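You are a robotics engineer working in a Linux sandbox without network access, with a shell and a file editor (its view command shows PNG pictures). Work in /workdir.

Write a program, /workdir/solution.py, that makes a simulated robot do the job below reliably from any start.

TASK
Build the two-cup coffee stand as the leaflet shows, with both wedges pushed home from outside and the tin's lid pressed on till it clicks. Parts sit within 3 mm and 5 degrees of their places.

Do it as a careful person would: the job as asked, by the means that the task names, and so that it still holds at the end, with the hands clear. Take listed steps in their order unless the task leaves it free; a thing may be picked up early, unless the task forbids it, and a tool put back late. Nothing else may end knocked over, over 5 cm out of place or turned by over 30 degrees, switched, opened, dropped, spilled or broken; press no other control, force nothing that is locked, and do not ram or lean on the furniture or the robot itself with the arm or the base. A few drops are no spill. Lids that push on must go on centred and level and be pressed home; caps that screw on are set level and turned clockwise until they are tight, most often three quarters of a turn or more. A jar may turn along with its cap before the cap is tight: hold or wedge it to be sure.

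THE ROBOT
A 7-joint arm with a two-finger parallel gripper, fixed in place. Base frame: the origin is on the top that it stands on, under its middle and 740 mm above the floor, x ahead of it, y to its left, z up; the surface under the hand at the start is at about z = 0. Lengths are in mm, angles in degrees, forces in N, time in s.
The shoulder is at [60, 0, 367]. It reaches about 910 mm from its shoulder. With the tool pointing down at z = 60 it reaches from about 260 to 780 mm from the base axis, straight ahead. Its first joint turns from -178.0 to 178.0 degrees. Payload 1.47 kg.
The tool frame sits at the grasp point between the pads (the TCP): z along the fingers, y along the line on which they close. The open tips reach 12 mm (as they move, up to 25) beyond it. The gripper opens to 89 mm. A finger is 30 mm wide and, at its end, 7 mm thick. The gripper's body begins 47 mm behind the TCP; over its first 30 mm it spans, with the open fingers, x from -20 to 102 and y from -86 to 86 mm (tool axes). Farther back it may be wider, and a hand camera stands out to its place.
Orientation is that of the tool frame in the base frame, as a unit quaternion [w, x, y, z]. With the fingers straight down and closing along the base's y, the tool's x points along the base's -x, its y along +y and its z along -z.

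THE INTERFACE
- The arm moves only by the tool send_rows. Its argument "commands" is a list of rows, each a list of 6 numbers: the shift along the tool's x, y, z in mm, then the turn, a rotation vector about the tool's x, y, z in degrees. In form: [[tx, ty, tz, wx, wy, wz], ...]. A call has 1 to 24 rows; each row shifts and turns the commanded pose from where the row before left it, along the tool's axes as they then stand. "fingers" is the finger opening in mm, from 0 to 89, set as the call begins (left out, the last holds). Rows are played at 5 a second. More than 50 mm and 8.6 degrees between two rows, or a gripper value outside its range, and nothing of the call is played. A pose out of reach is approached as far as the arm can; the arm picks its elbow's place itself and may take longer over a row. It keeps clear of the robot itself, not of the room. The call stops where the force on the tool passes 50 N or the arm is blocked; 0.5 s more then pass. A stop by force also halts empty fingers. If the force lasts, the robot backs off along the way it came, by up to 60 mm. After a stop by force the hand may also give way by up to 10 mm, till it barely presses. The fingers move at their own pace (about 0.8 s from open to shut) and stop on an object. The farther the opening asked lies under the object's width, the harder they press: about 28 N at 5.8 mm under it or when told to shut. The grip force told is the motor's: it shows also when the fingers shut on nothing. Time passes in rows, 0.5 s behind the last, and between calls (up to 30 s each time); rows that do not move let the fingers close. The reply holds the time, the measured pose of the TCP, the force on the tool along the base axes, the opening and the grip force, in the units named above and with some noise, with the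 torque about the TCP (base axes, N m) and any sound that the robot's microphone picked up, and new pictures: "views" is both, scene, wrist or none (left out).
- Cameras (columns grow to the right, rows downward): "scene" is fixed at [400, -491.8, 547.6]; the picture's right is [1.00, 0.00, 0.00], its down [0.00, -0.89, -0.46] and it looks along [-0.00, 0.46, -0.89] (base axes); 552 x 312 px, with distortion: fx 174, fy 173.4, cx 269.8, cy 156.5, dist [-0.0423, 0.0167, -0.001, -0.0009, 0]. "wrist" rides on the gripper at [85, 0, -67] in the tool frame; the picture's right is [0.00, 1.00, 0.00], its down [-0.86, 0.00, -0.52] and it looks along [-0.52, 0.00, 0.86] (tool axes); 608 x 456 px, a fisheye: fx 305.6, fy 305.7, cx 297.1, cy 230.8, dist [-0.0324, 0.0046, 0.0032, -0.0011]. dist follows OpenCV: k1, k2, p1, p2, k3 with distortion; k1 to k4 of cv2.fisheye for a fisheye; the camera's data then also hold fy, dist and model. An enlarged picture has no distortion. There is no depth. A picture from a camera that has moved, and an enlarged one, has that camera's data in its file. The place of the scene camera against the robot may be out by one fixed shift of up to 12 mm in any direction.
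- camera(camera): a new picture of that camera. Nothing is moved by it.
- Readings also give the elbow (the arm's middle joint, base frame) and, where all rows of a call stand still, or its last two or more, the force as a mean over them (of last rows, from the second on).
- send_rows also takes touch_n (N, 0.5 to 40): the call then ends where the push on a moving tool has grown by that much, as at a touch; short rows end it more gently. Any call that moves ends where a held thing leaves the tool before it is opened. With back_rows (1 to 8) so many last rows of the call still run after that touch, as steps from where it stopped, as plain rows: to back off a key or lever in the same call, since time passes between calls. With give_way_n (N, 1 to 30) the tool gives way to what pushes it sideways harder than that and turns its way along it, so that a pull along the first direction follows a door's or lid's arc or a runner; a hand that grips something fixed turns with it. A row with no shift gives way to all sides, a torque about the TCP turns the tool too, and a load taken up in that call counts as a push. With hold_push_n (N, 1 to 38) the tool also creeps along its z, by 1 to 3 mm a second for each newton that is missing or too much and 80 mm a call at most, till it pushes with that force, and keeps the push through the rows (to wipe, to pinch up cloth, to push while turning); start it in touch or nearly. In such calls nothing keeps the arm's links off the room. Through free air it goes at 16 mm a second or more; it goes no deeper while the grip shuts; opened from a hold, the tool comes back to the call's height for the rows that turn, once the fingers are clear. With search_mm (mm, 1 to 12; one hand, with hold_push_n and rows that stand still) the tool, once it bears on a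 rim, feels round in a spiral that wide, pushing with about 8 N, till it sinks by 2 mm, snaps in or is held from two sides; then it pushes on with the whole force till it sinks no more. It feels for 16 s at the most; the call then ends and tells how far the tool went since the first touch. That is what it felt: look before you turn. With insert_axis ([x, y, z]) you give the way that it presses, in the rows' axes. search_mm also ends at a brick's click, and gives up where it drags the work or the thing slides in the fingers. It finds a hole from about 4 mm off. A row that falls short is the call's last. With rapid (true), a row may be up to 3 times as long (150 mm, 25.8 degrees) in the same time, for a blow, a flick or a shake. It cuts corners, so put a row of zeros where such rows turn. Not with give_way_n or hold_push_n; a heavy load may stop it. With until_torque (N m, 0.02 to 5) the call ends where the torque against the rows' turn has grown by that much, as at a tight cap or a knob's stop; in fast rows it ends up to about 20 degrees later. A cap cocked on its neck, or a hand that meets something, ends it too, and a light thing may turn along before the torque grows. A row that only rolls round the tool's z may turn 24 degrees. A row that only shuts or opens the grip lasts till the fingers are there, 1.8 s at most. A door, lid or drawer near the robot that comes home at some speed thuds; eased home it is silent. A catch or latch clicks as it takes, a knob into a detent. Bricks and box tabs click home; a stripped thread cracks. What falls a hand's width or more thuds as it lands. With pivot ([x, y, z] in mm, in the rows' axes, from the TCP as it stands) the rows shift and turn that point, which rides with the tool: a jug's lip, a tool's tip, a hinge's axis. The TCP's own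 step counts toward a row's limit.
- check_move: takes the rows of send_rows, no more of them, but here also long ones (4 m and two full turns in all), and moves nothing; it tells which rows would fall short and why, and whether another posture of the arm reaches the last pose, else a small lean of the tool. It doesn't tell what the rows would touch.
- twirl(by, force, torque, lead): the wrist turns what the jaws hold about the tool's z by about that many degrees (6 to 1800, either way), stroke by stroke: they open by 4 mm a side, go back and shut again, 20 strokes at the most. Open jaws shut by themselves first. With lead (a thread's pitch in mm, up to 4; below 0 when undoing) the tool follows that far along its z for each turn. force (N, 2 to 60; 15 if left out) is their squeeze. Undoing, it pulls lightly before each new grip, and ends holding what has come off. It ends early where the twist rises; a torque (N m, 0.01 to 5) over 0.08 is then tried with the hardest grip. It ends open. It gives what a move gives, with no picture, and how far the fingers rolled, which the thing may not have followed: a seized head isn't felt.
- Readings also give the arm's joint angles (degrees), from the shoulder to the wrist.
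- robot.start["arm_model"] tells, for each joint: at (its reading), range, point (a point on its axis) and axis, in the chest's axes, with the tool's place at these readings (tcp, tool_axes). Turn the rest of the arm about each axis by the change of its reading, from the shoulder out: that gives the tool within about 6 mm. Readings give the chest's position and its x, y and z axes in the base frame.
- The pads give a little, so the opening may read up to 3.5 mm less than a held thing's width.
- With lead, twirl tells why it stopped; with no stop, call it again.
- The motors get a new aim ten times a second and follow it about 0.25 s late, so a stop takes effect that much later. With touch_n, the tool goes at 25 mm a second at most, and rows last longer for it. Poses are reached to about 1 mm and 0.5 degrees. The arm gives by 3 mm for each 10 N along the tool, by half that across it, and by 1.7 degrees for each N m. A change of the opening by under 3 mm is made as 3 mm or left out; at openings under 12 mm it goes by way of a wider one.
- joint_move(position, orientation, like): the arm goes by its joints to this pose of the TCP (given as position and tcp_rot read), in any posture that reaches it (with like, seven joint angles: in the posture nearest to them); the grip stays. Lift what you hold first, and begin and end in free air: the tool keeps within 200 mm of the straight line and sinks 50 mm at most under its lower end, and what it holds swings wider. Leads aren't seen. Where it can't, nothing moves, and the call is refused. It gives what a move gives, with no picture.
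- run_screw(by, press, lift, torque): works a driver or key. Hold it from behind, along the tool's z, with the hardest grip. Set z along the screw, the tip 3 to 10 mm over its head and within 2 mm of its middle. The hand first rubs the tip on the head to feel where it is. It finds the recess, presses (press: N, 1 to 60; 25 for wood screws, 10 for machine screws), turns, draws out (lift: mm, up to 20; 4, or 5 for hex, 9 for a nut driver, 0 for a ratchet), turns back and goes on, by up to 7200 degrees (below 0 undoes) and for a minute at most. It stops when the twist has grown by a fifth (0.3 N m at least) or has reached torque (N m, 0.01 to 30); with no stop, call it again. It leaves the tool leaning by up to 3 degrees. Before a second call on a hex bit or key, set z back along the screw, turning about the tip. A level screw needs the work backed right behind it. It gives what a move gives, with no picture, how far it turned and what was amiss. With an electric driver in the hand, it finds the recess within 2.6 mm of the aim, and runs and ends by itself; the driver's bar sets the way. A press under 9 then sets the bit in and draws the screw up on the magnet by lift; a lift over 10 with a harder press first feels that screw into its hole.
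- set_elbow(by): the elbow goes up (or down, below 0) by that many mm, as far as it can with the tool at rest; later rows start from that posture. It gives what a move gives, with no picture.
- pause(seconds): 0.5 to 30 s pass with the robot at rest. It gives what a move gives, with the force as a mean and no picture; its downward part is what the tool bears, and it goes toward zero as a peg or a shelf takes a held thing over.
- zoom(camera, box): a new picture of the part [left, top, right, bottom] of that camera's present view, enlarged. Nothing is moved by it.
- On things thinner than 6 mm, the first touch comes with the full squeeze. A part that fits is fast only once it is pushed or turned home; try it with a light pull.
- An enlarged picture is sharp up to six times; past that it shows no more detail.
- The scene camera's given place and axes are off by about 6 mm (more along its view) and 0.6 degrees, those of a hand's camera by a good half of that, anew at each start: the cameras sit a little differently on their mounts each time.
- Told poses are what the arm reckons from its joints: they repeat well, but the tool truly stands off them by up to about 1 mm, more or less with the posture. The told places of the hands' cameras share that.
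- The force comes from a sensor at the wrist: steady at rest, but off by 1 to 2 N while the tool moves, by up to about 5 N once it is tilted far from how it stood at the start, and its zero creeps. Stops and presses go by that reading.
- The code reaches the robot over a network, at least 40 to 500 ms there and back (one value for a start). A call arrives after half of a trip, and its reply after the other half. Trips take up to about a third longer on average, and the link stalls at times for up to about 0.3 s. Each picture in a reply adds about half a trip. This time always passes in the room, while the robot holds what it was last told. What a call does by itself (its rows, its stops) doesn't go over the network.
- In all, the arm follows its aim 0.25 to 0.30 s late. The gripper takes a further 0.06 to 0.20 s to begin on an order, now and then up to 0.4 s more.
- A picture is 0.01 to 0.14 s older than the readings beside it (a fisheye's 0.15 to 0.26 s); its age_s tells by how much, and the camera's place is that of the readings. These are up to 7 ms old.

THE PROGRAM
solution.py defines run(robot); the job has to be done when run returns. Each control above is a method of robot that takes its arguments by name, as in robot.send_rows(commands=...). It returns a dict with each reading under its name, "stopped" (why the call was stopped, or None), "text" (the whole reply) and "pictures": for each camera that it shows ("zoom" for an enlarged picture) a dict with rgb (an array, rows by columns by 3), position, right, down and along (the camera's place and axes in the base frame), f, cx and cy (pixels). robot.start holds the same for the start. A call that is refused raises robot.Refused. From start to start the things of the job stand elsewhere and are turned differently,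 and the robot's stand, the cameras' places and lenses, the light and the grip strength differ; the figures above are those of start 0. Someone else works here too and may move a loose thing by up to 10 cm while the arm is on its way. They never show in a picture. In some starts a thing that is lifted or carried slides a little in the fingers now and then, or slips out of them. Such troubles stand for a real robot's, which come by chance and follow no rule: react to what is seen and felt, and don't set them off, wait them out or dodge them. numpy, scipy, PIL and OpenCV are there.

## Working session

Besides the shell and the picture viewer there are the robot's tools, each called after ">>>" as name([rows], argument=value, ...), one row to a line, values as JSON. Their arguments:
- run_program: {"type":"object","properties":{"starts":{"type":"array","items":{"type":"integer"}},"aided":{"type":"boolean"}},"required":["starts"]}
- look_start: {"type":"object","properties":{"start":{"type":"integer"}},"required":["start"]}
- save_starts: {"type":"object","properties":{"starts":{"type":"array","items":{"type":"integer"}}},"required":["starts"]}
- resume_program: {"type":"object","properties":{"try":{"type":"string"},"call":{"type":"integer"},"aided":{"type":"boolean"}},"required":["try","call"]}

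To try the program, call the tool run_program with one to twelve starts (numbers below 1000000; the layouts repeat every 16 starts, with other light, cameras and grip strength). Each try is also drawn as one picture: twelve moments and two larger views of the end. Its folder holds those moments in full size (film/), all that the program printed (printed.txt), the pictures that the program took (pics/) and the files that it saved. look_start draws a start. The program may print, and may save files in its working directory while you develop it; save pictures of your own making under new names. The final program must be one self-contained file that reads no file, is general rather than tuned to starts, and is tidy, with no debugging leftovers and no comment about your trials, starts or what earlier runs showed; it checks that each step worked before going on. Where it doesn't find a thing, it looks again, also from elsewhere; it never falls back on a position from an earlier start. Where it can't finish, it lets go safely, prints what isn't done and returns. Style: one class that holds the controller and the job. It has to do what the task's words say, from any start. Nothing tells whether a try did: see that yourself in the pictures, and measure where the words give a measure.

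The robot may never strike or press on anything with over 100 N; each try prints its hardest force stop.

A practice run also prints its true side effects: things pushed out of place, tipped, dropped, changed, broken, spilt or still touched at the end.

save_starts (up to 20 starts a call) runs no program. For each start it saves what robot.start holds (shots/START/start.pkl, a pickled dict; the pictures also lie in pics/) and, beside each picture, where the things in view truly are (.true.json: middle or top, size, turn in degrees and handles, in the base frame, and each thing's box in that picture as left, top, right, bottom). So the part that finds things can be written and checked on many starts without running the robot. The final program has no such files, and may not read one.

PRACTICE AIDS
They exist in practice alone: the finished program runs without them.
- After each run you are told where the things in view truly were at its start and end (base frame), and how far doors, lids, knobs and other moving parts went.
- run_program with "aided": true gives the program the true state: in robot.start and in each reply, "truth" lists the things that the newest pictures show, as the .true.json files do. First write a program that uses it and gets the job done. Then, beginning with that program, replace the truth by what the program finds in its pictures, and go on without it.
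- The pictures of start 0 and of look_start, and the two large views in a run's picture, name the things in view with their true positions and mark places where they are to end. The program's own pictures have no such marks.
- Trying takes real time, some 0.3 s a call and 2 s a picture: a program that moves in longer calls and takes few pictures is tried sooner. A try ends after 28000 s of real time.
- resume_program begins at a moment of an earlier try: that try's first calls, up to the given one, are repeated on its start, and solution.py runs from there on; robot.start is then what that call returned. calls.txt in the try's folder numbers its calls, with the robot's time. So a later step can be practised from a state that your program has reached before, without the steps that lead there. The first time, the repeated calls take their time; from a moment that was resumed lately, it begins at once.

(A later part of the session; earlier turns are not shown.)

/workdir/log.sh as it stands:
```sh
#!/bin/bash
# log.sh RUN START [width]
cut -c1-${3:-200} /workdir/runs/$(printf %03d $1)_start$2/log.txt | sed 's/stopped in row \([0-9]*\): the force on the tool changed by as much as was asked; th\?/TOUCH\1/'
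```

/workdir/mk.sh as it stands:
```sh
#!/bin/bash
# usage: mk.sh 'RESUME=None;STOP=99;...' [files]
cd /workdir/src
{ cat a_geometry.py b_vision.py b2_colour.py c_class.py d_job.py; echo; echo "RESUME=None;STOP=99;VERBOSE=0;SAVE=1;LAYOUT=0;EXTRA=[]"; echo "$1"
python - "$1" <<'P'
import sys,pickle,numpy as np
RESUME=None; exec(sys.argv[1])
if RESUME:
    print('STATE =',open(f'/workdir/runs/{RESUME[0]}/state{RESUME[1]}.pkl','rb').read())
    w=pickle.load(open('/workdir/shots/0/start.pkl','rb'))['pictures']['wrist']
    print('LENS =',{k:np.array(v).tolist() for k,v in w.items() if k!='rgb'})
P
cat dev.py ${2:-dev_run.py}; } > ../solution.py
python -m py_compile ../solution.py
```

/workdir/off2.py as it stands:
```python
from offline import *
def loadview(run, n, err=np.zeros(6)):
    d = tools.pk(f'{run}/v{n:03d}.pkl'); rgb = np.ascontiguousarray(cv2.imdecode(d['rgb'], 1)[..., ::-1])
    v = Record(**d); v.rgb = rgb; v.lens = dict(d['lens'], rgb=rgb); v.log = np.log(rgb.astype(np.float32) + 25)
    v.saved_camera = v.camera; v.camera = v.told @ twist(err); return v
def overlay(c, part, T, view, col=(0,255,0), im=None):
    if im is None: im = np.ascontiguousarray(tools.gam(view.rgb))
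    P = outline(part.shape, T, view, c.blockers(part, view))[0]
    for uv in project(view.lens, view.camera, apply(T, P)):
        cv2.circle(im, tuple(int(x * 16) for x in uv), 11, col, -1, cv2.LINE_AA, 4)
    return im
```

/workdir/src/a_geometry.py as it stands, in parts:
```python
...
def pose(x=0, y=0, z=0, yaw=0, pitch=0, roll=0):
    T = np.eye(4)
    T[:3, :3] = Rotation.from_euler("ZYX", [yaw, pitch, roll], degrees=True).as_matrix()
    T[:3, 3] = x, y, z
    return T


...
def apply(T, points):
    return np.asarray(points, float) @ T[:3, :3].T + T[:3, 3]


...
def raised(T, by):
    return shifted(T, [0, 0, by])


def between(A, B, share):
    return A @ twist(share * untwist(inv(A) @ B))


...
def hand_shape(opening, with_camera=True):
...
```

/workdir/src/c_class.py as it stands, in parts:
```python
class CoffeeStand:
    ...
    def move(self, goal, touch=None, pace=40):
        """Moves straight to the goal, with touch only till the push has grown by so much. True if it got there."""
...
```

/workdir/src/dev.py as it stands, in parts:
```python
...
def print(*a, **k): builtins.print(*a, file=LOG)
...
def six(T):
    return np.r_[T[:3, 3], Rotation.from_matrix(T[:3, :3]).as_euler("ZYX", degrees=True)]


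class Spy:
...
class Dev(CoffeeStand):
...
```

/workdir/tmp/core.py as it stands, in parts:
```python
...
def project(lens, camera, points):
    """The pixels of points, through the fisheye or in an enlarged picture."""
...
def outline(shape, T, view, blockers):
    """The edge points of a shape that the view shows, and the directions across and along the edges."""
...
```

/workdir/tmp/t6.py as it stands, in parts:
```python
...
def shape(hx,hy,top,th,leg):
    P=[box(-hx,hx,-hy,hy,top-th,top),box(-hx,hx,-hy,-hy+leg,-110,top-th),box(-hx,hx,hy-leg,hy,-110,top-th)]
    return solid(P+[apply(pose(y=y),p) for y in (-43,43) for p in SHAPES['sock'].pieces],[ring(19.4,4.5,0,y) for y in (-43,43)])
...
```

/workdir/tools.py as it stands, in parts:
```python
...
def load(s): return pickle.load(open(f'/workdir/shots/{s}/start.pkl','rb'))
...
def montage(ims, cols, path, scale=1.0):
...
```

View /workdir/tmp/a.png

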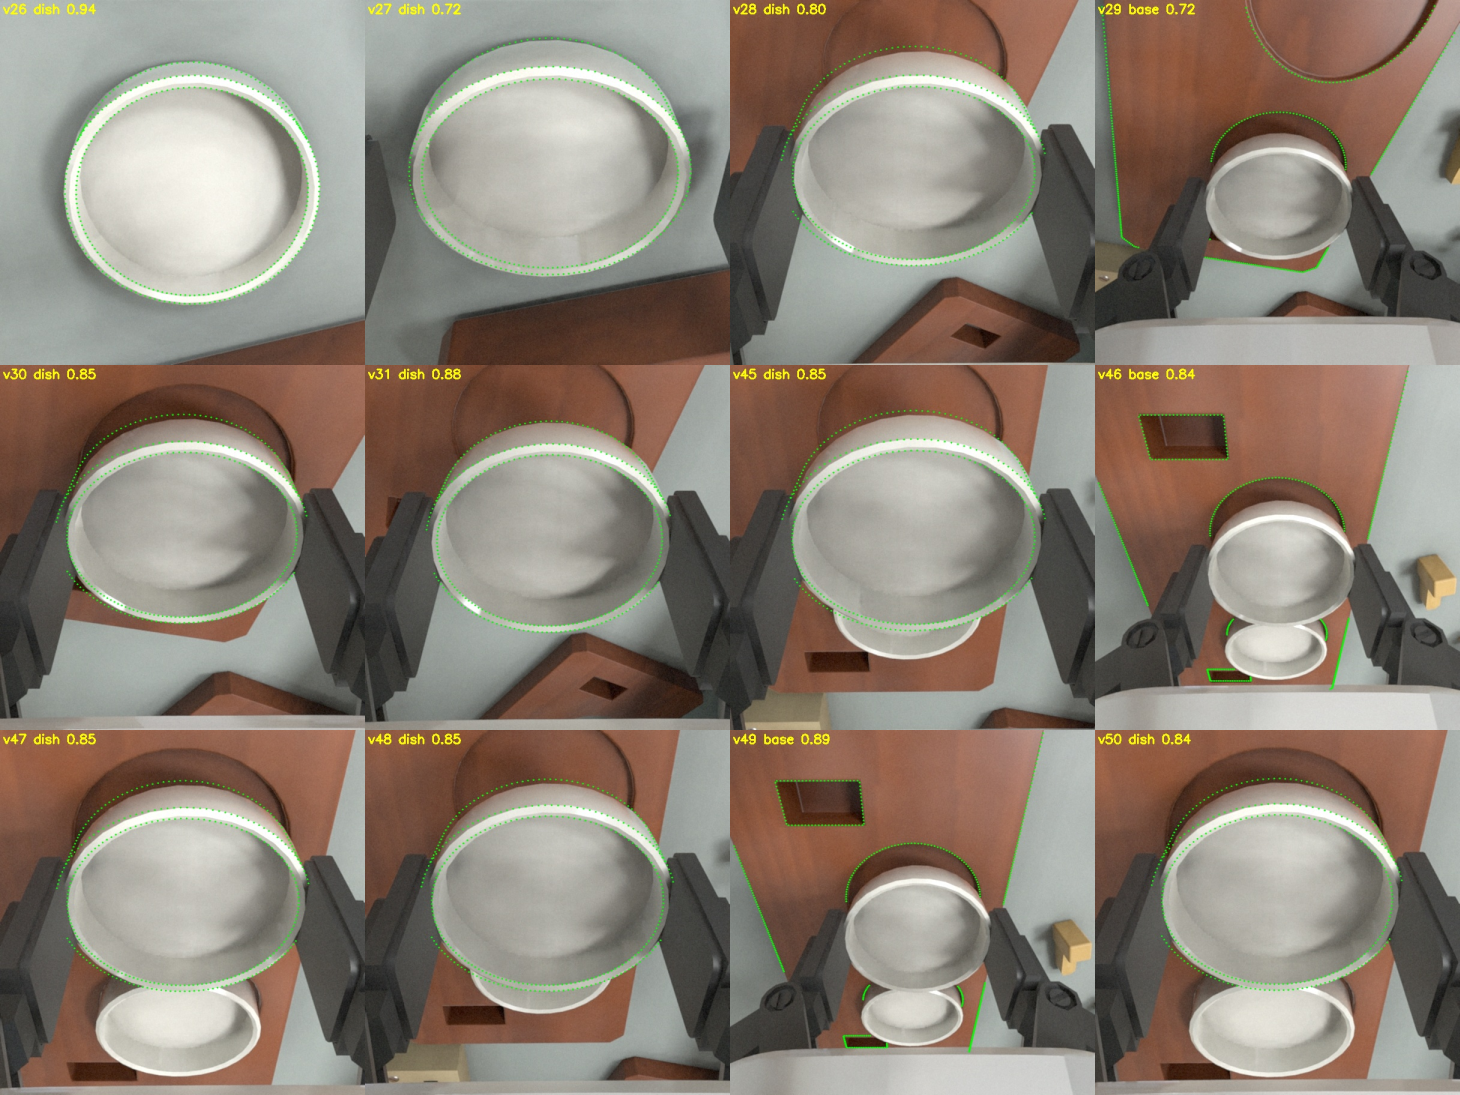

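```bash
cd /workdir && ./log.sh 29 10 200 | sed -n '/== 14 crest/,$p' | grep -v "^Trying" | cut -c1-170 | head -24; ./log.sh 29 12 200 | grep -v "touch_n': 4} p.*TOUCH[345]" | sed -n '/== 8 upr/,$p' | grep -v "^Trying" | cut -c1-170 | head -36; python - <<'P'
import glob,cv2
from tools import montage
fs=[f for n in range(119,127) for f in glob.glob(f'runs/029_start10/f{n:03d}*.jpg')]+[f for n in (92,93,95,96,98,99,101,102) for f in glob.glob(f'runs/029_start12/f{n:03d}*.jpg')]
montage([cv2.imread(f)[...,::-1] for f in fs],4,'tmp/a.png',0.6)
P
```

```text
== 14 crest: call 588 t 818.6 cpu 67
 grip crest #0 lean 0 yaw 90 spin 0 room 24.1
 v118 crest ok 0.97 at [444.76  52.36  24.5    0.23   0.    -0.  ] d [-0.07 -2.85 -0.   -0.   -0.    0.19] (0.1s)
 v119 crest ok 0.96 at [444.44  52.65  24.5    0.33   0.    -0.  ] d [-0.32  0.29  0.    0.   -0.    0.1 ] (0.0s)
 v120 crest ok 0.82 at [ 351.75 -214.22  259.38    0.3    -0.05    0.53] d [-0.04  1.23 -0.92  0.53 -0.05 -0.02] (0.1s)
 v121 board ok 0.81 at [ 311.46 -215.57  188.19    0.18   -0.61    0.07] d [-1.66 -0.5   0.02 -0.   -0.   -0.  ] (0.0s)
 v122 crest MISS 0.74 at [ 350.75 -211.68  228.17   -0.01   -0.12    0.29] d [-0.72  3.59 -0.99  0.41  0.09 -0.31] (0.1s)
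 v122 crest ok 0.96 at [ 351.47 -227.15  225.63    0.22   -0.09  -21.4 ] d [ -0.09 -11.88  -3.57 -21.28   0.14  -0.06] (0.4s)
   #607 t846.4 send_ {'touch_n': 6} p[349.7, -224.6, 276.4] F[0.4, -0.2, 0.7] w0.0/20.8 q[-37, -5, -9, 130, 15, 70, 37] stopped in row 4: the held thing left the tool; th
TROUBLE 607 846.4 the crest slipped out of the fingers | t: 846.4 position: [349.7, -224.6, 276.4] tcp_rot: [-0.131, 0.696, -0.695, -0.125] force: [0.4, -0.2, 0.7] moment
FIND AGAIN crest [ 349.97 -215.96  224.25    0.1    -0.37    0.19]
 v123 crest ok 0.90 at [ 355.08 -214.82  224.25   -0.73   -0.37    0.19] d [ 5.11  1.13 -0.04 -0.01 -0.   -0.83] (0.2s)
FOUND [ 355.08 -214.82  224.25   -0.73   -0.37    0.19]
 grip crest #0 lean 0 yaw 89 spin 0 room 25.0
 v124 crest ok 0.89 at [ 355.25 -214.39  224.25   -0.67   -0.37    0.19] d [ 0.16  0.43 -0.    0.    0.    0.07] (0.1s)
 v125 crest ok 0.79 at [ 355.53 -214.56  224.25   -0.35   -0.37    0.19] d [ 0.29 -0.17 -0.    0.    0.    0.32] (0.0s)
 v126 crest ok 0.84 at [ 350.88 -214.51  262.13   -0.15   -0.01   -2.9 ] d [-0.63  0.76  2.08 -3.08 -0.12 -0.21] (0.1s)
   #625 t869.1 send_ {'touch_n': 4} p[352.3, -217.0, 283.1] F[0.1, -0.1, 1.1] w6.1/26.6 q[-35, -16, -2, 141, 1, 56, 52] TOUCH1 
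TROUBLE 626 870.1 a move ended early: TOUCH1e commanded pose now lies on the row's line, as far along as the tool got | t: 870.1 po
 v127 crest ok 0.93 at [ 351.69 -215.93  259.96   -0.24    0.23   -0.17] d [-0.22 -0.73 -0.25 -0.11  0.16 -0.18] (0.1s)
   #631 t876.9 send_ {'touch_n': 4} p[353.4, -218.3, 283.1] F[0.3, -0.3, 0.9] w6.1/26.7 q[-35, -16, -3, 140, 2, 57, 51] TOUCH2 
TROUBLE 632 877.9 a move ended early: TOUCH2e commanded pose now lies on the row's line, as far along as the tool got | t: 877.9 po
 v128 crest ok 0.91 at [ 351.77 -216.22  260.58    0.12   -0.01   -0.23] d [-0.13 -0.74 -0.08 -0.14  0.17 -0.2 ] (0.1s)
   #637 t884.5 send_ {'touch_n': 4} p[352.8, -217.4, 282.9] F[0.6, -0.7, 0.8] w6.1/27.4 q[-37, -16, -1, 141, 3, 57, 50] TOUCH1 
== 8 upright: call 565 t 866.9 cpu 61
 grip upright #0 lean 0 yaw 179 spin 0 room 23.7
 v91 upright ok 0.85 at [441.48 128.44  22.5    0.21   0.     0.  ] d [ 1.08 -0.69 -0.    0.    0.    0.96] (0.2s)
 v92 upright ok 0.83 at [441.13 128.69  22.5    0.46   0.     0.  ] d [-0.35  0.25  0.    0.    0.    0.25] (0.0s)
 v93 upright MISS 0.66 at [ 332.42 -316.59   91.     -0.63    2.44   -0.01] d [-4.52 -0.75  1.7  -0.12  2.33 -0.17] (0.3s)
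 v93 upright ok 0.70 at [ 317.51 -315.72   98.71   -0.47    9.21    0.16] d [-19.45   0.02   9.39   0.05   9.09  -0.03] (0.7s)
 v94 base ok 0.60 at [ 314.67 -250.37   27.8    -0.29    0.      0.  ] d [-0.15  0.33  0.    0.    0.    0.03] (0.0s)
 v95 upright ok 0.76 at [ 336.81 -315.86   56.81   -0.38    0.03   -0.06] d [-0.19  0.03 -1.25  0.01  0.12  0.  ] (0.3s)
TROUBLE 639 971.2 the upright does not go in | t: 971.2 position: [318.7, -316.3, 235.8] tcp_rot: [0.001, 0.997, -0.007, 0.078] force: [-0.9, -0.7, 0.2] moment: [0.16, -0
 v96 upright ok 0.77 at [ 335.92 -316.07   88.16   -0.3    -0.29   -0.14] d [ 0.42  0.09 -0.45 -0.07 -0.32  0.08] (0.3s)
 v97 base ok 0.62 at [ 314.91 -250.19   27.8    -0.28    0.      0.  ] d [ 0.24  0.18 -0.   -0.    0.    0.01] (0.0s)
 v98 upright ok 0.79 at [ 346.57 -316.28   58.84   -0.36   -3.21   -0.11] d [ 8.85 -0.16  0.73  0.03 -2.92 -0.06] (0.3s)
TROUBLE 703 1055.7 the upright does not go in | t: 1055.7 position: [319.7, -316.9, 235.6] tcp_rot: [0.0, 0.999, -0.007, 0.05] force: [-0.8, -0.7, 0.1] moment: [0.1, -0.0
 v99 upright MISS 0.72 at [ 335.26 -315.44   89.29   -0.33    0.13   -0.02] d [-0.54 -0.01  0.47 -0.02  0.01  0.02] (0.3s)
 v99 upright ok 0.81 at [ 273.96 -314.55  104.37   -0.32   20.66    0.21] d [-61.88   0.5   15.43   0.2   20.54  -0.01] (0.6s)
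 v100 base ok 0.89 at [ 315.65 -250.23   27.8    -0.24    0.      0.  ] d [ 0.74 -0.04 -0.   -0.   -0.    0.04] (0.0s)
 v101 upright ok 0.81 at [ 341.53 -315.8    57.16   -0.18   -1.64   -0.05] d [ 5.05 -0.   -0.5   0.04 -1.57 -0.01] (0.2s)
   #716 t1076.0 send_ {'touch_n': 4} p[317.8, -315.9, 212.2] F[-1.0, -0.4, 1.0] w17.9/27.8 q[-43, -7, -14, 150, 42, 29, -92] TOUCH9
  before press [ 0.44 -0.7   6.62  0.08 -0.25  0.06] (20,) {}
   #717 t1078.4 send_ {'touch_n': 20} p[317.4, -316.1, 211.4] F[-0.4, -0.6, -1.0] w17.9/28.0 q[-42, -7, -14, 150, 42, 29, -92] stopped in row 8: the force on the tool cha
  after press [-0.38 -0.9   5.77  0.08 -0.11  0.07]
 v102 upright ok 0.70 at [ 337.09 -315.21   27.8    -0.22    0.      0.02] d [-0.29  0.11  0.    0.02  0.    0.03] (0.1s)
  SEATED upright [-0.29  0.11  0.    0.02  0.    0.03] nominal [-0.29  0.11  0.  ] []
== 9 upright: call 723 t 1086.7 cpu 66
 grip upright #0 lean 0 yaw 179 spin 0 room 25.0
 v103 upright ok 0.87 at [441.22 193.55  22.5    0.31   0.     0.  ] d [-0.03 -0.59 -0.    0.    0.    1.06] (0.2s)
 v104 upright ok 0.83 at [441.5  193.84  22.5    0.47   0.     0.  ] d [ 0.29  0.29 -0.    0.    0.    0.16] (0.0s)
 v105 upright MISS 0.59 at [ 341.22 -116.97   86.27   -0.28   -2.98   -0.3 ] d [ 2.92 -1.75 -1.92 -0.42 -2.98 -0.18] (0.3s)
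 v105 upright ok 0.63 at [ 335.26 -116.64   76.82   -0.28    0.21   -0.17] d [ -3.05  -1.45 -11.38  -0.28   0.21  -0.17] (0.7s)
 v106 base ok 0.99 at [ 314.99 -250.23   27.8    -0.26    0.      0.  ] d [-0.67  0.    0.   -0.    0.   -0.02] (0.0s)
 v107 upright ok 0.82 at [ 345.79 -115.41   59.92   -0.36   -2.97    0.05] d [ 7.31 -0.36  1.98 -0.01 -2.96 -0.08] (0.3s)
   #746 t1122.8 send_ {'touch_n': 4} p[334.7, -113.8, 246.0] F[-0.6, -0.3, 0.4] w17.9/28.1 q[-21, -26, -1, 156, -2, 53, -21] TOUCH6
  before press [ 1.8  -1.18 11.87 -0.08  0.   -0.19] (20,) {}
   #798 t1194.3 send_ {'touch_n': 20} p[341.0, -116.5, 244.5] F[-1.3, -0.4, 0.2] w17.9/27.9 q[-20, -25, -2, 155, -2, 52, -21] stopped in row 10: the force on the tool cha
  after press [ 9.17 -2.14 10.92 -0.08 -0.68 -0.07]
 v108 upright MISS 0.44 at [ 343.57 -118.32   27.86   -0.1    -0.25    0.05] d [ 5.97 -2.96  0.06  0.05 -0.25  0.16] (0.2s)
```

View /workdir/tmp/a.png

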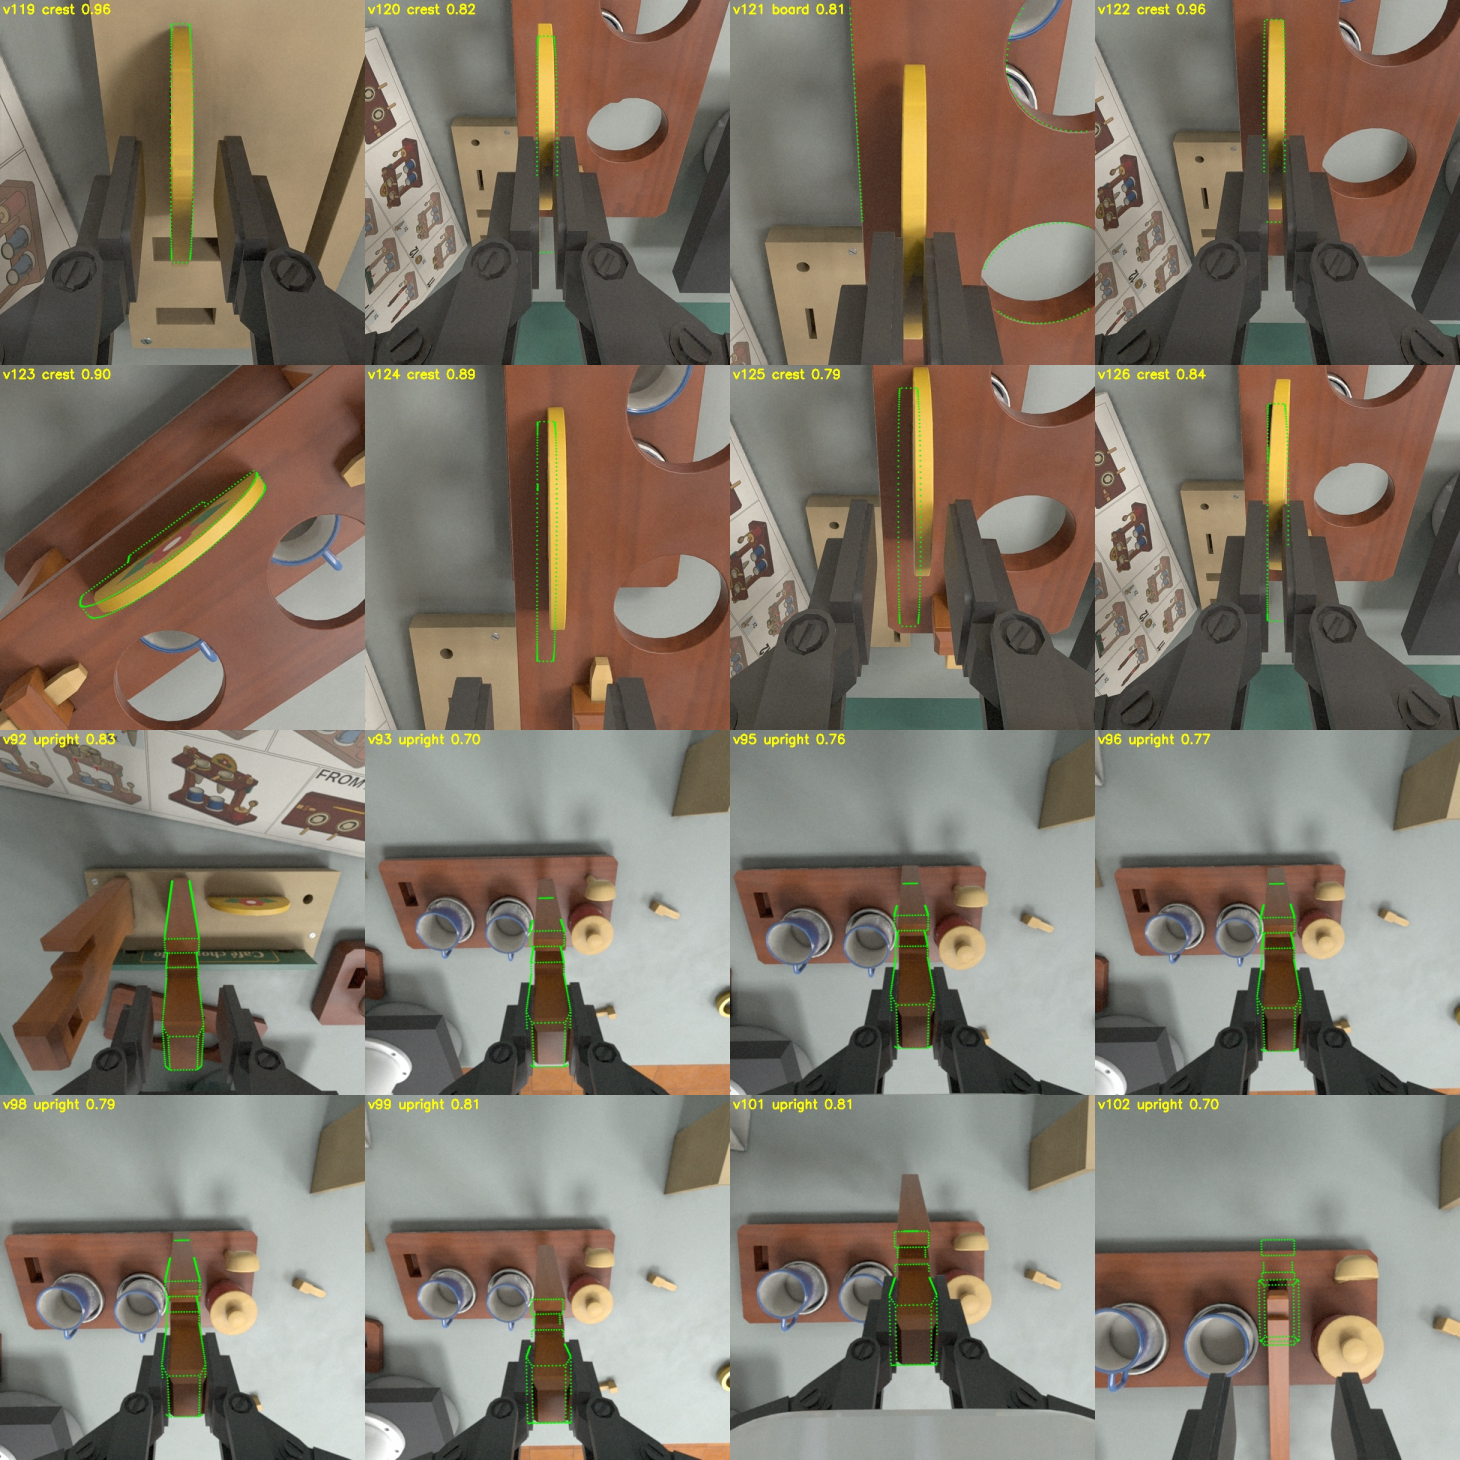

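```bash
cd /workdir && ./log.sh 29 7 220 | sed -n '/== 11 board/,$p' | grep -v "^Trying" | head -9; ./log.sh 29 7 | grep thing; ./log.sh 29 1 220 | sed -n '/== 2 clear/,$p' | head -14;  ./log.sh 29 1 | grep -E "thing (wedge|cup|coll|lid|tin)"; python - <<'P'
import json,glob
d=json.load(open(glob.glob('shots/0/pics/*scene*.true.json')[0])); print({k:v for k,v in d.items() if k!='things'}); print(d['things'][0]); print(d['things'][5])
P
ls runs/029_start7 | grep -v -E "^(v|f|state)[0-9]"
```

```text
== 11 board: call 437 t 589.1 cpu 61
 grip board #2 lean 25 yaw 163 spin None room 25.0
 v95 board ok 0.88 at [219.9   80.49  -0.   -17.17  -0.     0.  ] d [ 0.52 -0.32  0.    0.   -0.    0.07] (0.3s)
 v96 board ok 0.70 at [218.73  80.86   0.   -17.16  -0.     0.  ] d [-1.23  0.01  0.    0.    0.    0.  ] (0.1s)
 spot [280.   100.     0.     2.84   0.     0.  ] 0.1
   #448 t606.3 send_ {} p[229.9, 88.1, 36.0] F[0.1, 0.1, -2.3] w36.7/26.3 q[16, 17, 4, 162, 25, 27, 4] stopped in row 5: the force on the tool passed its limit at 62 N (the readi {'stops so far': '1, the hardest at 62 N'
   #449 t607.2 send_ {} p[216.7, 85.0, 35.9] F[1.5, 0.4, 4.0] w36.7/26.5 q[15, 16, 6, 164, 27, 25, 3]  {'stops so far': '1, the hardest at 62 N'}
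TROUBLE 449 607.2 a move ended early: stopped in row 5: the force on the tool passed its limit at 62 N (the readings are from after the stop); the commanded pose is now the measured one | t: 607.2 position: [216.7, 85.0,
   #450 t609.6 send_ {'touch_n': 15} p[215.4, 84.4, 74.9] F[0.3, 0.4, -2.9] w36.7/25.5 q[16, 4, 3, 167, 21, 34, 8]  {'stops so far': '1, the hardest at 62 N'}
  thing base [ 314.3 -249.7   15.3   -0.1]
  thing parts rack [414.4  95.5  11.    0. ]
  thing rail [374.4  95.5  36.    0. ]
  thing scoop [447.5 -16.5  62.3   0. ]
  thing crest [444.4  55.5  42.1   0. ]
  thing upright [439.4 130.5 116.    0. ]
  thing upright [439.4 195.5 116.    0. ]
  thing sock rack [ 458.9 -584.6   55.    -0.1]
  thing sock [ 432.3 -627.5  117.5   -0.1]
  thing sock [ 432.5 -541.5  117.5   -0.1]
  thing board [219.5  81.    7.  -17.2]
  thing lid [ 194.4 -291.4   14.     1.7]
  thing tin [ 144.  -375.9   31.     3.1]
  thing cup [ 170.7 -470.1   29.    11.8]
  thing cup [ 122.2 -612.1   29.     6.6]
  thing dish [ 324.8 -629.2    7.5    6.8]
  thing dish [ 316.  -504.2    7.5   -3.5]
  thing collar [ 306.8 -737.9   10.5   -2.1]
  thing collar [ 224.7 -625.5   10.5    1.1]
  thing wedge [ 186.  -167.9   11.9   90. ]
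  thing wedge [ 156.6 -211.7   11.9  -88.8]
   #111 t166.1 send_ {} p[321.1, -629.6, 98.9] F[0.0, -0.4, 0.0] w5.1/2.5 q[-66, 59, -3, 65, 3, 56, 149] stopped in row 4: the held thing left the tool; the commanded pose is now t 
== 2 clear: call 131 t 221.9 cpu 49
 grip wedge #0 lean 0 yaw 164 spin None room 9.0
 v38 wedge ok 0.99 at [ 194.36 -327.97   -0.     74.45    0.      0.  ] d [-2.97 -2.59 -0.    0.    0.    0.31] (0.3s)
 v39 wedge ok 0.92 at [ 194.87 -328.31   -0.     74.67    0.      0.  ] d [-0.19 -0.59 -0.    0.   -0.    0.21] (0.0s)
 spot [ 140.   -580.      0.     74.67    0.      0.  ] 0.2
 v40 wedge ok 0.93 at [ 138.26 -579.84   83.27   74.51    0.25    1.  ] d [-0.42  2.11 -1.33  1.    0.25 -0.15] (0.1s)
 grip wedge #22 lean 40 yaw 98 spin None room 9.2
 v41 wedge ok 0.94 at [ 147.88 -146.9    -0.    -82.35   -0.      0.  ] d [ 1.59 -0.55 -0.    0.    0.   -0.12] (0.2s)
 v42 wedge ok 0.88 at [ 147.28 -146.93   -0.    -82.43    0.      0.  ] d [-0.05 -0.59  0.    0.    0.   -0.08] (0.0s)
 spot [  80.   -540.      0.   -172.43    0.      0.  ] 0.8
 v43 wedge MISS 0.53 at [  28.16 -547.01   64.61 -172.38    1.44    0.03] d [-2.68 -0.3  -0.51 -0.06  1.33 -0.08] (0.2s)
 v43 wedge ok 0.74 at [  27.63 -547.26   76.25 -172.36  -10.06    0.12] d [ -2.14  -0.09  11.13   0.02 -10.17  -0.04] (0.4s)
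   #172 t291.1 send_ {'touch_n': 4} p[47.2, -544.7, 37.6] F[0.9, -0.3, -0.2] w14.1/21.9 q[-109, 60, 2, 84, 45, 71, 36] TOUCH1 
Traceback (most recent call last):
{'time_s': 0.0}
{'name': 'drip dish', 'centre': [319.0, -499.0, 8.0], 'size': [70.0, 70.0, 15.0], 'yaw': -92.0, 'tilt': 0, 'foot_top_z': [0.0, 15.0], 'box': [226, 233, 252, 262]}
{'name': 'flannel coffee sock', 'centre': [433.0, -542.0, 72.0], 'size': [54.0, 107.0, 106.0], 'yaw': -90.0, 'tilt': 0, 'foot_top_z': [19.0, 125.0], 'box': [258, 256, 310, 286]}
calls.txt
film
film.png
log.txt
pics
printed.txt
solution.py
```

```bash
cd /workdir && ls runs/029_start7/film runs/029_start7/pics | tail -22; sed -n '440,452p' runs/029_start7/calls.txt | cut -c1-260; python - <<'P'
import glob,cv2
from tools import montage
fs=sorted(glob.glob('runs/029_start7/film/*'))[-2:]+[f for n in range(95,97) for f in glob.glob(f'runs/029_start7/f{n:03d}*.jpg')]
montage([cv2.resize(cv2.imread(f),(760,560))[...,::-1] for f in fs],2,'tmp/a.png',1)
P
```

```text
436_zoom.json
436_zoom.png
438_zoom.json
438_zoom.png
439_zoom.json
439_zoom.png
451_zoom.json
451_zoom.png
456_zoom.json
456_zoom.png
460_zoom.json
460_zoom.png
467_zoom.json
467_zoom.png
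470_zoom.json
470_zoom.png
481_zoom.json
481_zoom.png
487_zoom.json
487_zoom.png
491_zoom.json
491_zoom.png
440 595.2 s joint_move
441 597.1 s send_rows
442 597.2 s zoom
443 597.6 s check_move
444 600.8 s send_rows
445 602.6 s send_rows
446 602.7 s zoom
447 604.7 s send_rows
448 606.3 s send_rows
449 607.2 s send_rows
450 609.6 s send_rows
```

View /workdir/tmp/a.png

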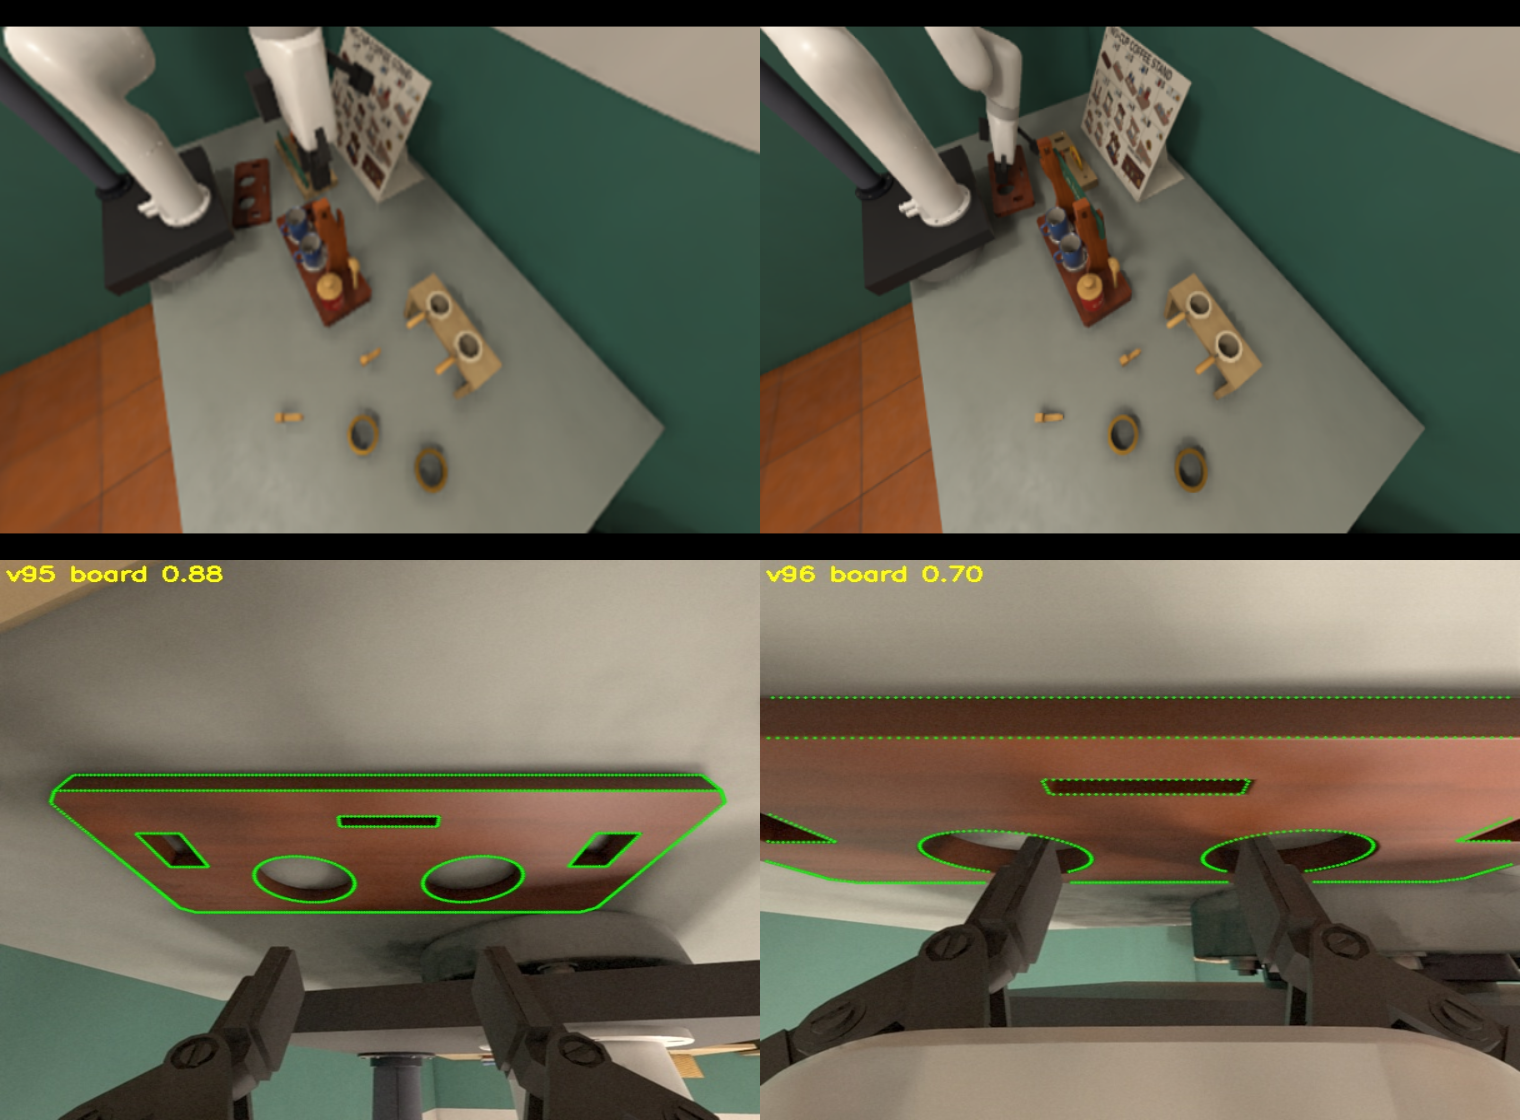

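```bash
cd /workdir && cat > src/dev_x3.py <<'P'

def run(robot):
    global VERBOSE
    VERBOSE = 1
    spy = Spy(robot)
    spy.start = dict(robot.start, pictures={"wrist": dict(LENS, rgb=np.zeros((456, 608, 3), np.uint8))})
    d = Dev(spy)
    start = d.tool
    goal = raised(pose(280, 100, 0, 2.84) @ inv(pose(218.73, 80.86, 0, -17.16)) @ d.tool, 0.5)
    print(six(start), six(goal))
    for share in np.arange(1, 11) / 10:
        ok = d.move(between(start, goal, share), touch=6, pace=8)
        print(robot.start.keys() if share < .15 else "", d.reply["moment"])
        if not ok: break
    for cam, box in (("scene", None), ("scene", [170, 20, 330, 150]), ("wrist", None)):
        r = robot.camera(camera=cam) if box is None else robot.zoom(camera=cam, box=box)
        cv2.imwrite(f"x_{cam}{bool(box)}.png", list(r["pictures"].values())[0]["rgb"][..., ::-1])
P
./mk.sh 'RESUME=("029_start7",437)' dev_x3.py
```

```text
(no output)
```

>>> resume_program(try="029_start7", call=447)

```text
start 7: the program ran to its end; ended at 606 s after 4 calls; force stops 0; side effects: cf top is still touched; picture: runs/030_start7/film.png
truly, at the start (base frame, mm): drip dish middle [317.0, -505.0, 8.0], turned -87.0 degrees; enamel cup middle [171.0, -470.0, 29.0], turned -78.0 degrees; stand upright middle [440.0, 195.0, 116.0], turned -90.0 degrees; locking wedge middle [158.0, -212.0, 12.0], turned -89.0 degrees; brass collar middle [226.0, -627.0, 11.0], turned -115.0 degrees; flannel coffee sock middle [433.0, -542.0, 72.0], turned -90.0 degrees; drip dish middle [322.0, -629.0, 8.0], turned -82.0 degrees; enamel cup middle [122.0, -613.0, 29.0], turned -84.0 degrees; stand upright middle [440.0, 130.0, 116.0], turned -90.0 degrees; locking wedge middle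 [188.0, -171.0, 12.0], turned 90.0 degrees; brass collar middle [309.0, -738.0, 11.0], turned -63.0 degrees; flannel coffee sock middle [433.0, -628.0, 72.0], turned -90.0 degrees; name rail middle [375.0, 95.0, 36.0], turned -90.0 degrees; stand top board middle [220.0, 80.0, 7.0], turned -107.0 degrees; painted crest middle [445.0, 55.0, 42.0], turned -90.0 degrees; wooden coffee scoop middle [448.0, -17.0, 62.0], turned -90.0 degrees
truly, at the end (base frame, mm): drip dish middle [296.0, -170.0, 32.0], turned -84.0 degrees; enamel cup middle [285.0, -170.0, 57.0], turned -87.0 degrees; stand upright middle [337.0, -115.0, 120.0], turned -90.0 degrees; locking wedge middle [111.0, -526.0, 12.0], turned -29.0 degrees; brass collar middle [226.0, -627.0, 11.0], turned -115.0 degrees; flannel coffee sock middle [433.0, -542.0, 72.0], turned -90.0 degrees; drip dish middle [297.0, -260.0, 32.0], turned -33.0 degrees; enamel cup middle [285.0, -260.0, 57.0], turned -90.0 degrees; stand upright middle [337.0, -315.0, 120.0], turned -90.0 degrees; locking wedge middle [310.0, -521.0, 12.0], turned 0.0 degrees; brass collar middle [309.0, -738.0, 11.0], turned -63.0 degrees; flannel coffee sock middle [433.0, -628.0, 72.0], turned -90.0 degrees; name rail middle [353.0, -215.0, 164.0], turned -90.0 degrees; stand top board middle [224.0, 79.0, 7.0], turned -107.0 degrees; painted crest middle [445.0, 55.0, 42.0], turned -90.0 degrees; wooden coffee scoop middle [357.0, -377.0, 66.0], turned -90.0 degrees
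```

```bash
cd /workdir && ./log.sh 30 7 220; python - <<'P'
import glob,cv2
from tools import montage
fs=sorted(glob.glob('runs/030_start7/x_*png'))
montage([cv2.resize(cv2.imread(f),(660,500))[...,::-1] for f in fs],3,'tmp/a.png',1)
P
```

```text
[ 208.3    83.4    33.3   -16.95   25.25 -179.91] [ 269.33   98.82   33.8     3.05   25.25 -179.91]
   #438 t605.7 send_ {'touch_n': 6} p[210.1, 83.2, 35.8] F[0.6, 1.0, 7.7] w36.7/27.4 q[12, 16, 8, 166, 34, 23, 2] TOUCH2 
dict_keys(['stopped', 'text', 't', 'position', 'tcp_rot', 'force', 'mean force', 'moment', 'gripper_width', 'finger_force', 'joint angles', 'elbow', "joints allow a turn about the tool's z of", 'chest position', 'chest a
```

View /workdir/tmp/a.png

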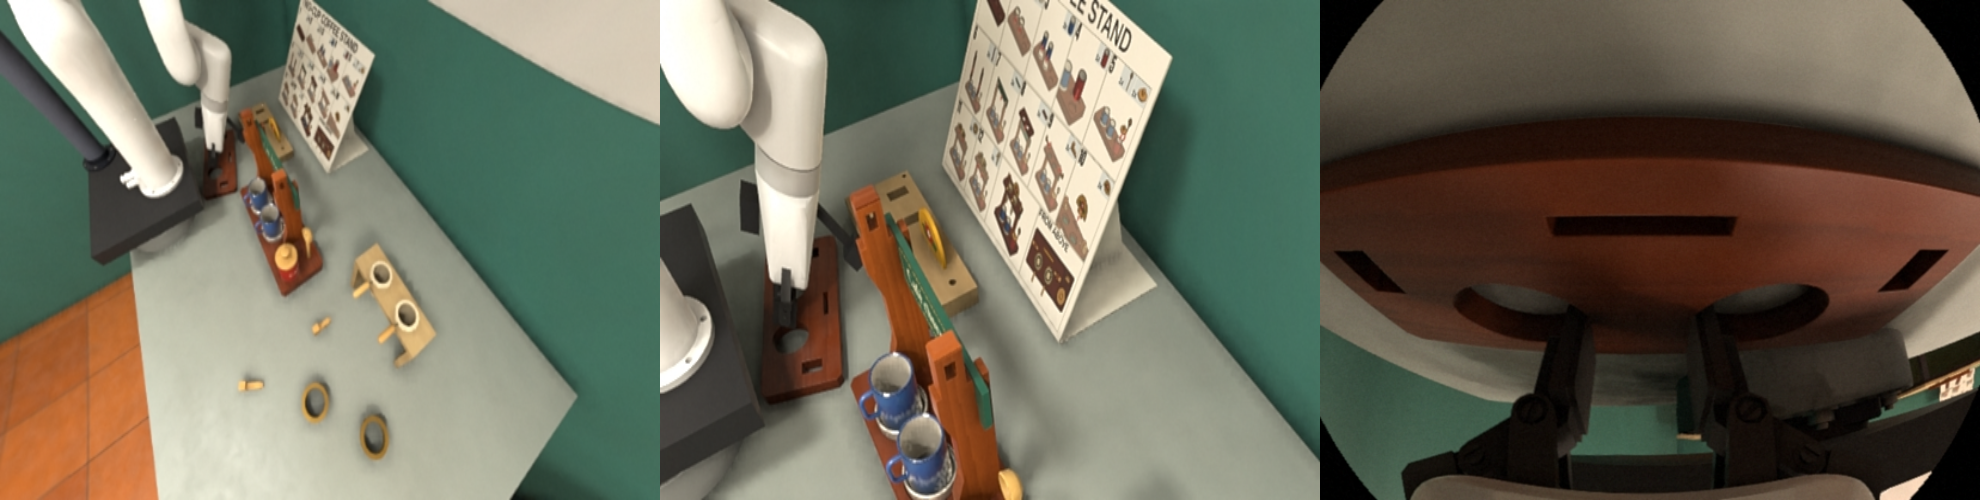

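```bash
cd /workdir && cat tools.py && python - <<'P'
from off2 import *
ims=[]
for run,n in (('runs/029_start12',1),('runs/029_start12',29),('runs/029_start12',94),('runs/029_start10',124)):
    v=loadview(run,n); v.camera=v.saved_camera
    im=np.ascontiguousarray((255*(v.rgb/255.)**0.5).astype(np.uint8))
    sh=hand_shape(round(v.width),False)
    P=outline(sh,v.tool,v,[])[0]
    s=900/im.shape[1]; im=cv2.resize(im,None,fx=s,fy=s,interpolation=cv2.INTER_CUBIC)
    for uv in project(v.lens,v.camera,apply(v.tool,P)): cv2.circle(im,tuple(int(((x+.5)*s-.5)*16) for x in uv),24,(0,255,0),-1,cv2.LINE_AA,4)
    print(v.width,v.rgb.shape); ims.append(im[-680:] if im.shape[0]>=680 else cv2.copyMakeBorder(im,0,680-im.shape[0],0,0,0))
tools.montage(ims,2,'tmp/a.png',1)
P
```

```text
import pickle, json, numpy as np, cv2
def load(s): return pickle.load(open(f'/workdir/shots/{s}/start.pkl','rb'))
def truth(s):
    return json.load(open(f'/workdir/shots/{s}/pics/000_wrist.true.json'))['things']
def montage(ims, cols, path, scale=1.0):
    ims=[cv2.resize(i,None,fx=scale,fy=scale,interpolation=cv2.INTER_AREA if scale<1 else cv2.INTER_CUBIC) if scale!=1 else i for i in ims]
    h=max(i.shape[0] for i in ims); w=max(i.shape[1] for i in ims)
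    rows=(len(ims)+cols-1)//cols
    out=np.zeros((rows*h,cols*w,3),np.uint8)
    for k,i in enumerate(ims):
        if i.ndim==2: i=np.dstack([i]*3)
        out[(k//cols)*h:(k//cols)*h+i.shape[0],(k%cols)*w:(k%cols)*w+i.shape[1]]=i
    cv2.imwrite(path,out[...,::-1])
def pk(path): return pickle.load(open(path,'rb'))
def proj(p,P):
    P=np.asarray(P,float)-p['position']
    x,y,z=P@p['right'],P@p['down'],P@p['along']
    if p.get('model')=='fisheye':
        r=np.hypot(x,y)+1e-9; th=np.arctan2(r,z); k=p['dist']
        td=th*(1+k[0]*th**2+k[1]*th**4+k[2]*th**6+k[3]*th**8)
        return np.stack([p['f']*td*x/r+p['cx'],p['fy']*td*y/r+p['cy']],-1)
    x=x/z;y=y/z
    if p.get('model')=='radial':
        k=p['dist']; r2=x*x+y*y; g=1+k[0]*r2+k[1]*r2**2+k[4]*r2**3
        x,y=x*g+2*k[2]*x*y+k[3]*(r2+2*x*x),y*g+k[2]*(r2+2*y*y)+2*k[3]*x*y
    return np.stack([p['f']*x+p['cx'],p.get('fy',p['f'])*y+p['cy']],-1)
def ray(p,uv):
    uv=np.asarray(uv,float)
    x=(uv[...,0]-p['cx'])/p['f']; y=(uv[...,1]-p['cy'])/p.get('fy',p['f'])
    if p.get('model')=='fisheye':
        td=np.hypot(x,y)+1e-9; th=td.copy(); k=p['dist']
        for _ in range(10): th=td/(1+k[0]*th**2+k[1]*th**4+k[2]*th**6+k[3]*th**8)
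        x,y,z=x/td*np.sin(th),y/td*np.sin(th),np.cos(th)
    else: z=np.ones_like(x)
    d=x[...,None]*p['right']+y[...,None]*p['down']+z[...,None]*p['along']
    return d/np.linalg.norm(d,axis=-1,keepdims=True)
def hit(p,uv,z):
    d=ray(p,uv); return p['position']+d*((z-p['position'][2])/d[...,2])[...,None]
def plane(p,o,u,v,w,h,res):
    a,b=np.meshgrid(np.arange(int(w/res))*res,np.arange(int(h/res))*res)
    P=np.array(o,float)+a[...,None]*np.array(u,float)+b[...,None]*np.array(v,float)
    m=proj(p,P).astype(np.float32)
    ok=(m[...,0]>=1)&(m[...,1]>=1)&(m[...,0]<p['rgb'].shape[1]-2)&(m[...,1]<p['rgb'].shape[0]-2)
    return cv2.remap(p['rgb'],m[...,0],m[...,1],cv2.INTER_CUBIC),ok
def stitch(ps,o,u,v,w,h,res):
    out=None
    for p in ps:
        im,ok=plane(p,o,u,v,w,h,res)
        if out is None: out=im*0
        out[ok]=im[ok]
    return out
def save(path,im): cv2.imwrite(path,im[...,::-1] if im.ndim==3 else im)
def grid(im,x0,y0,res,step=10,sx=1,sy=1,lab=2):
    im=im.copy(); ov=im.copy()
    for k in range(-100,100):
        u=int(round((k*step-x0)*sx/res)); v=int(round((k*step-y0)*sy/res))
        if 0<=u<im.shape[1]: cv2.line(ov,(u,0),(u,im.shape[0]),(0,255,255),1)
        if 0<=v<im.shape[0]: cv2.line(ov,(0,v),(im.shape[1],v),(0,255,255),1)
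    im=cv2.addWeighted(im,0.8,ov,0.2,0)
    for k in range(-100,100,lab):
        u=int(round((k*step-x0)*sx/res)); v=int(round((k*step-y0)*sy/res))
        if 0<=u<im.shape[1]: cv2.putText(im,str(k*step),(u-12,12),0,0.4,(255,255,0),1)
        if 0<=v<im.shape[0]: cv2.putText(im,str(k*step),(0,v+4),0,0.4,(255,255,0),1)
    return im
def gam(a,g=0.7): return np.clip((a/255.)**g*255,0,255).astype(np.uint8)
88.8 (456, 608, 3)
68.4 (608, 608, 3)
17.9 (608, 608, 3)
24.0 (608, 608, 3)
```

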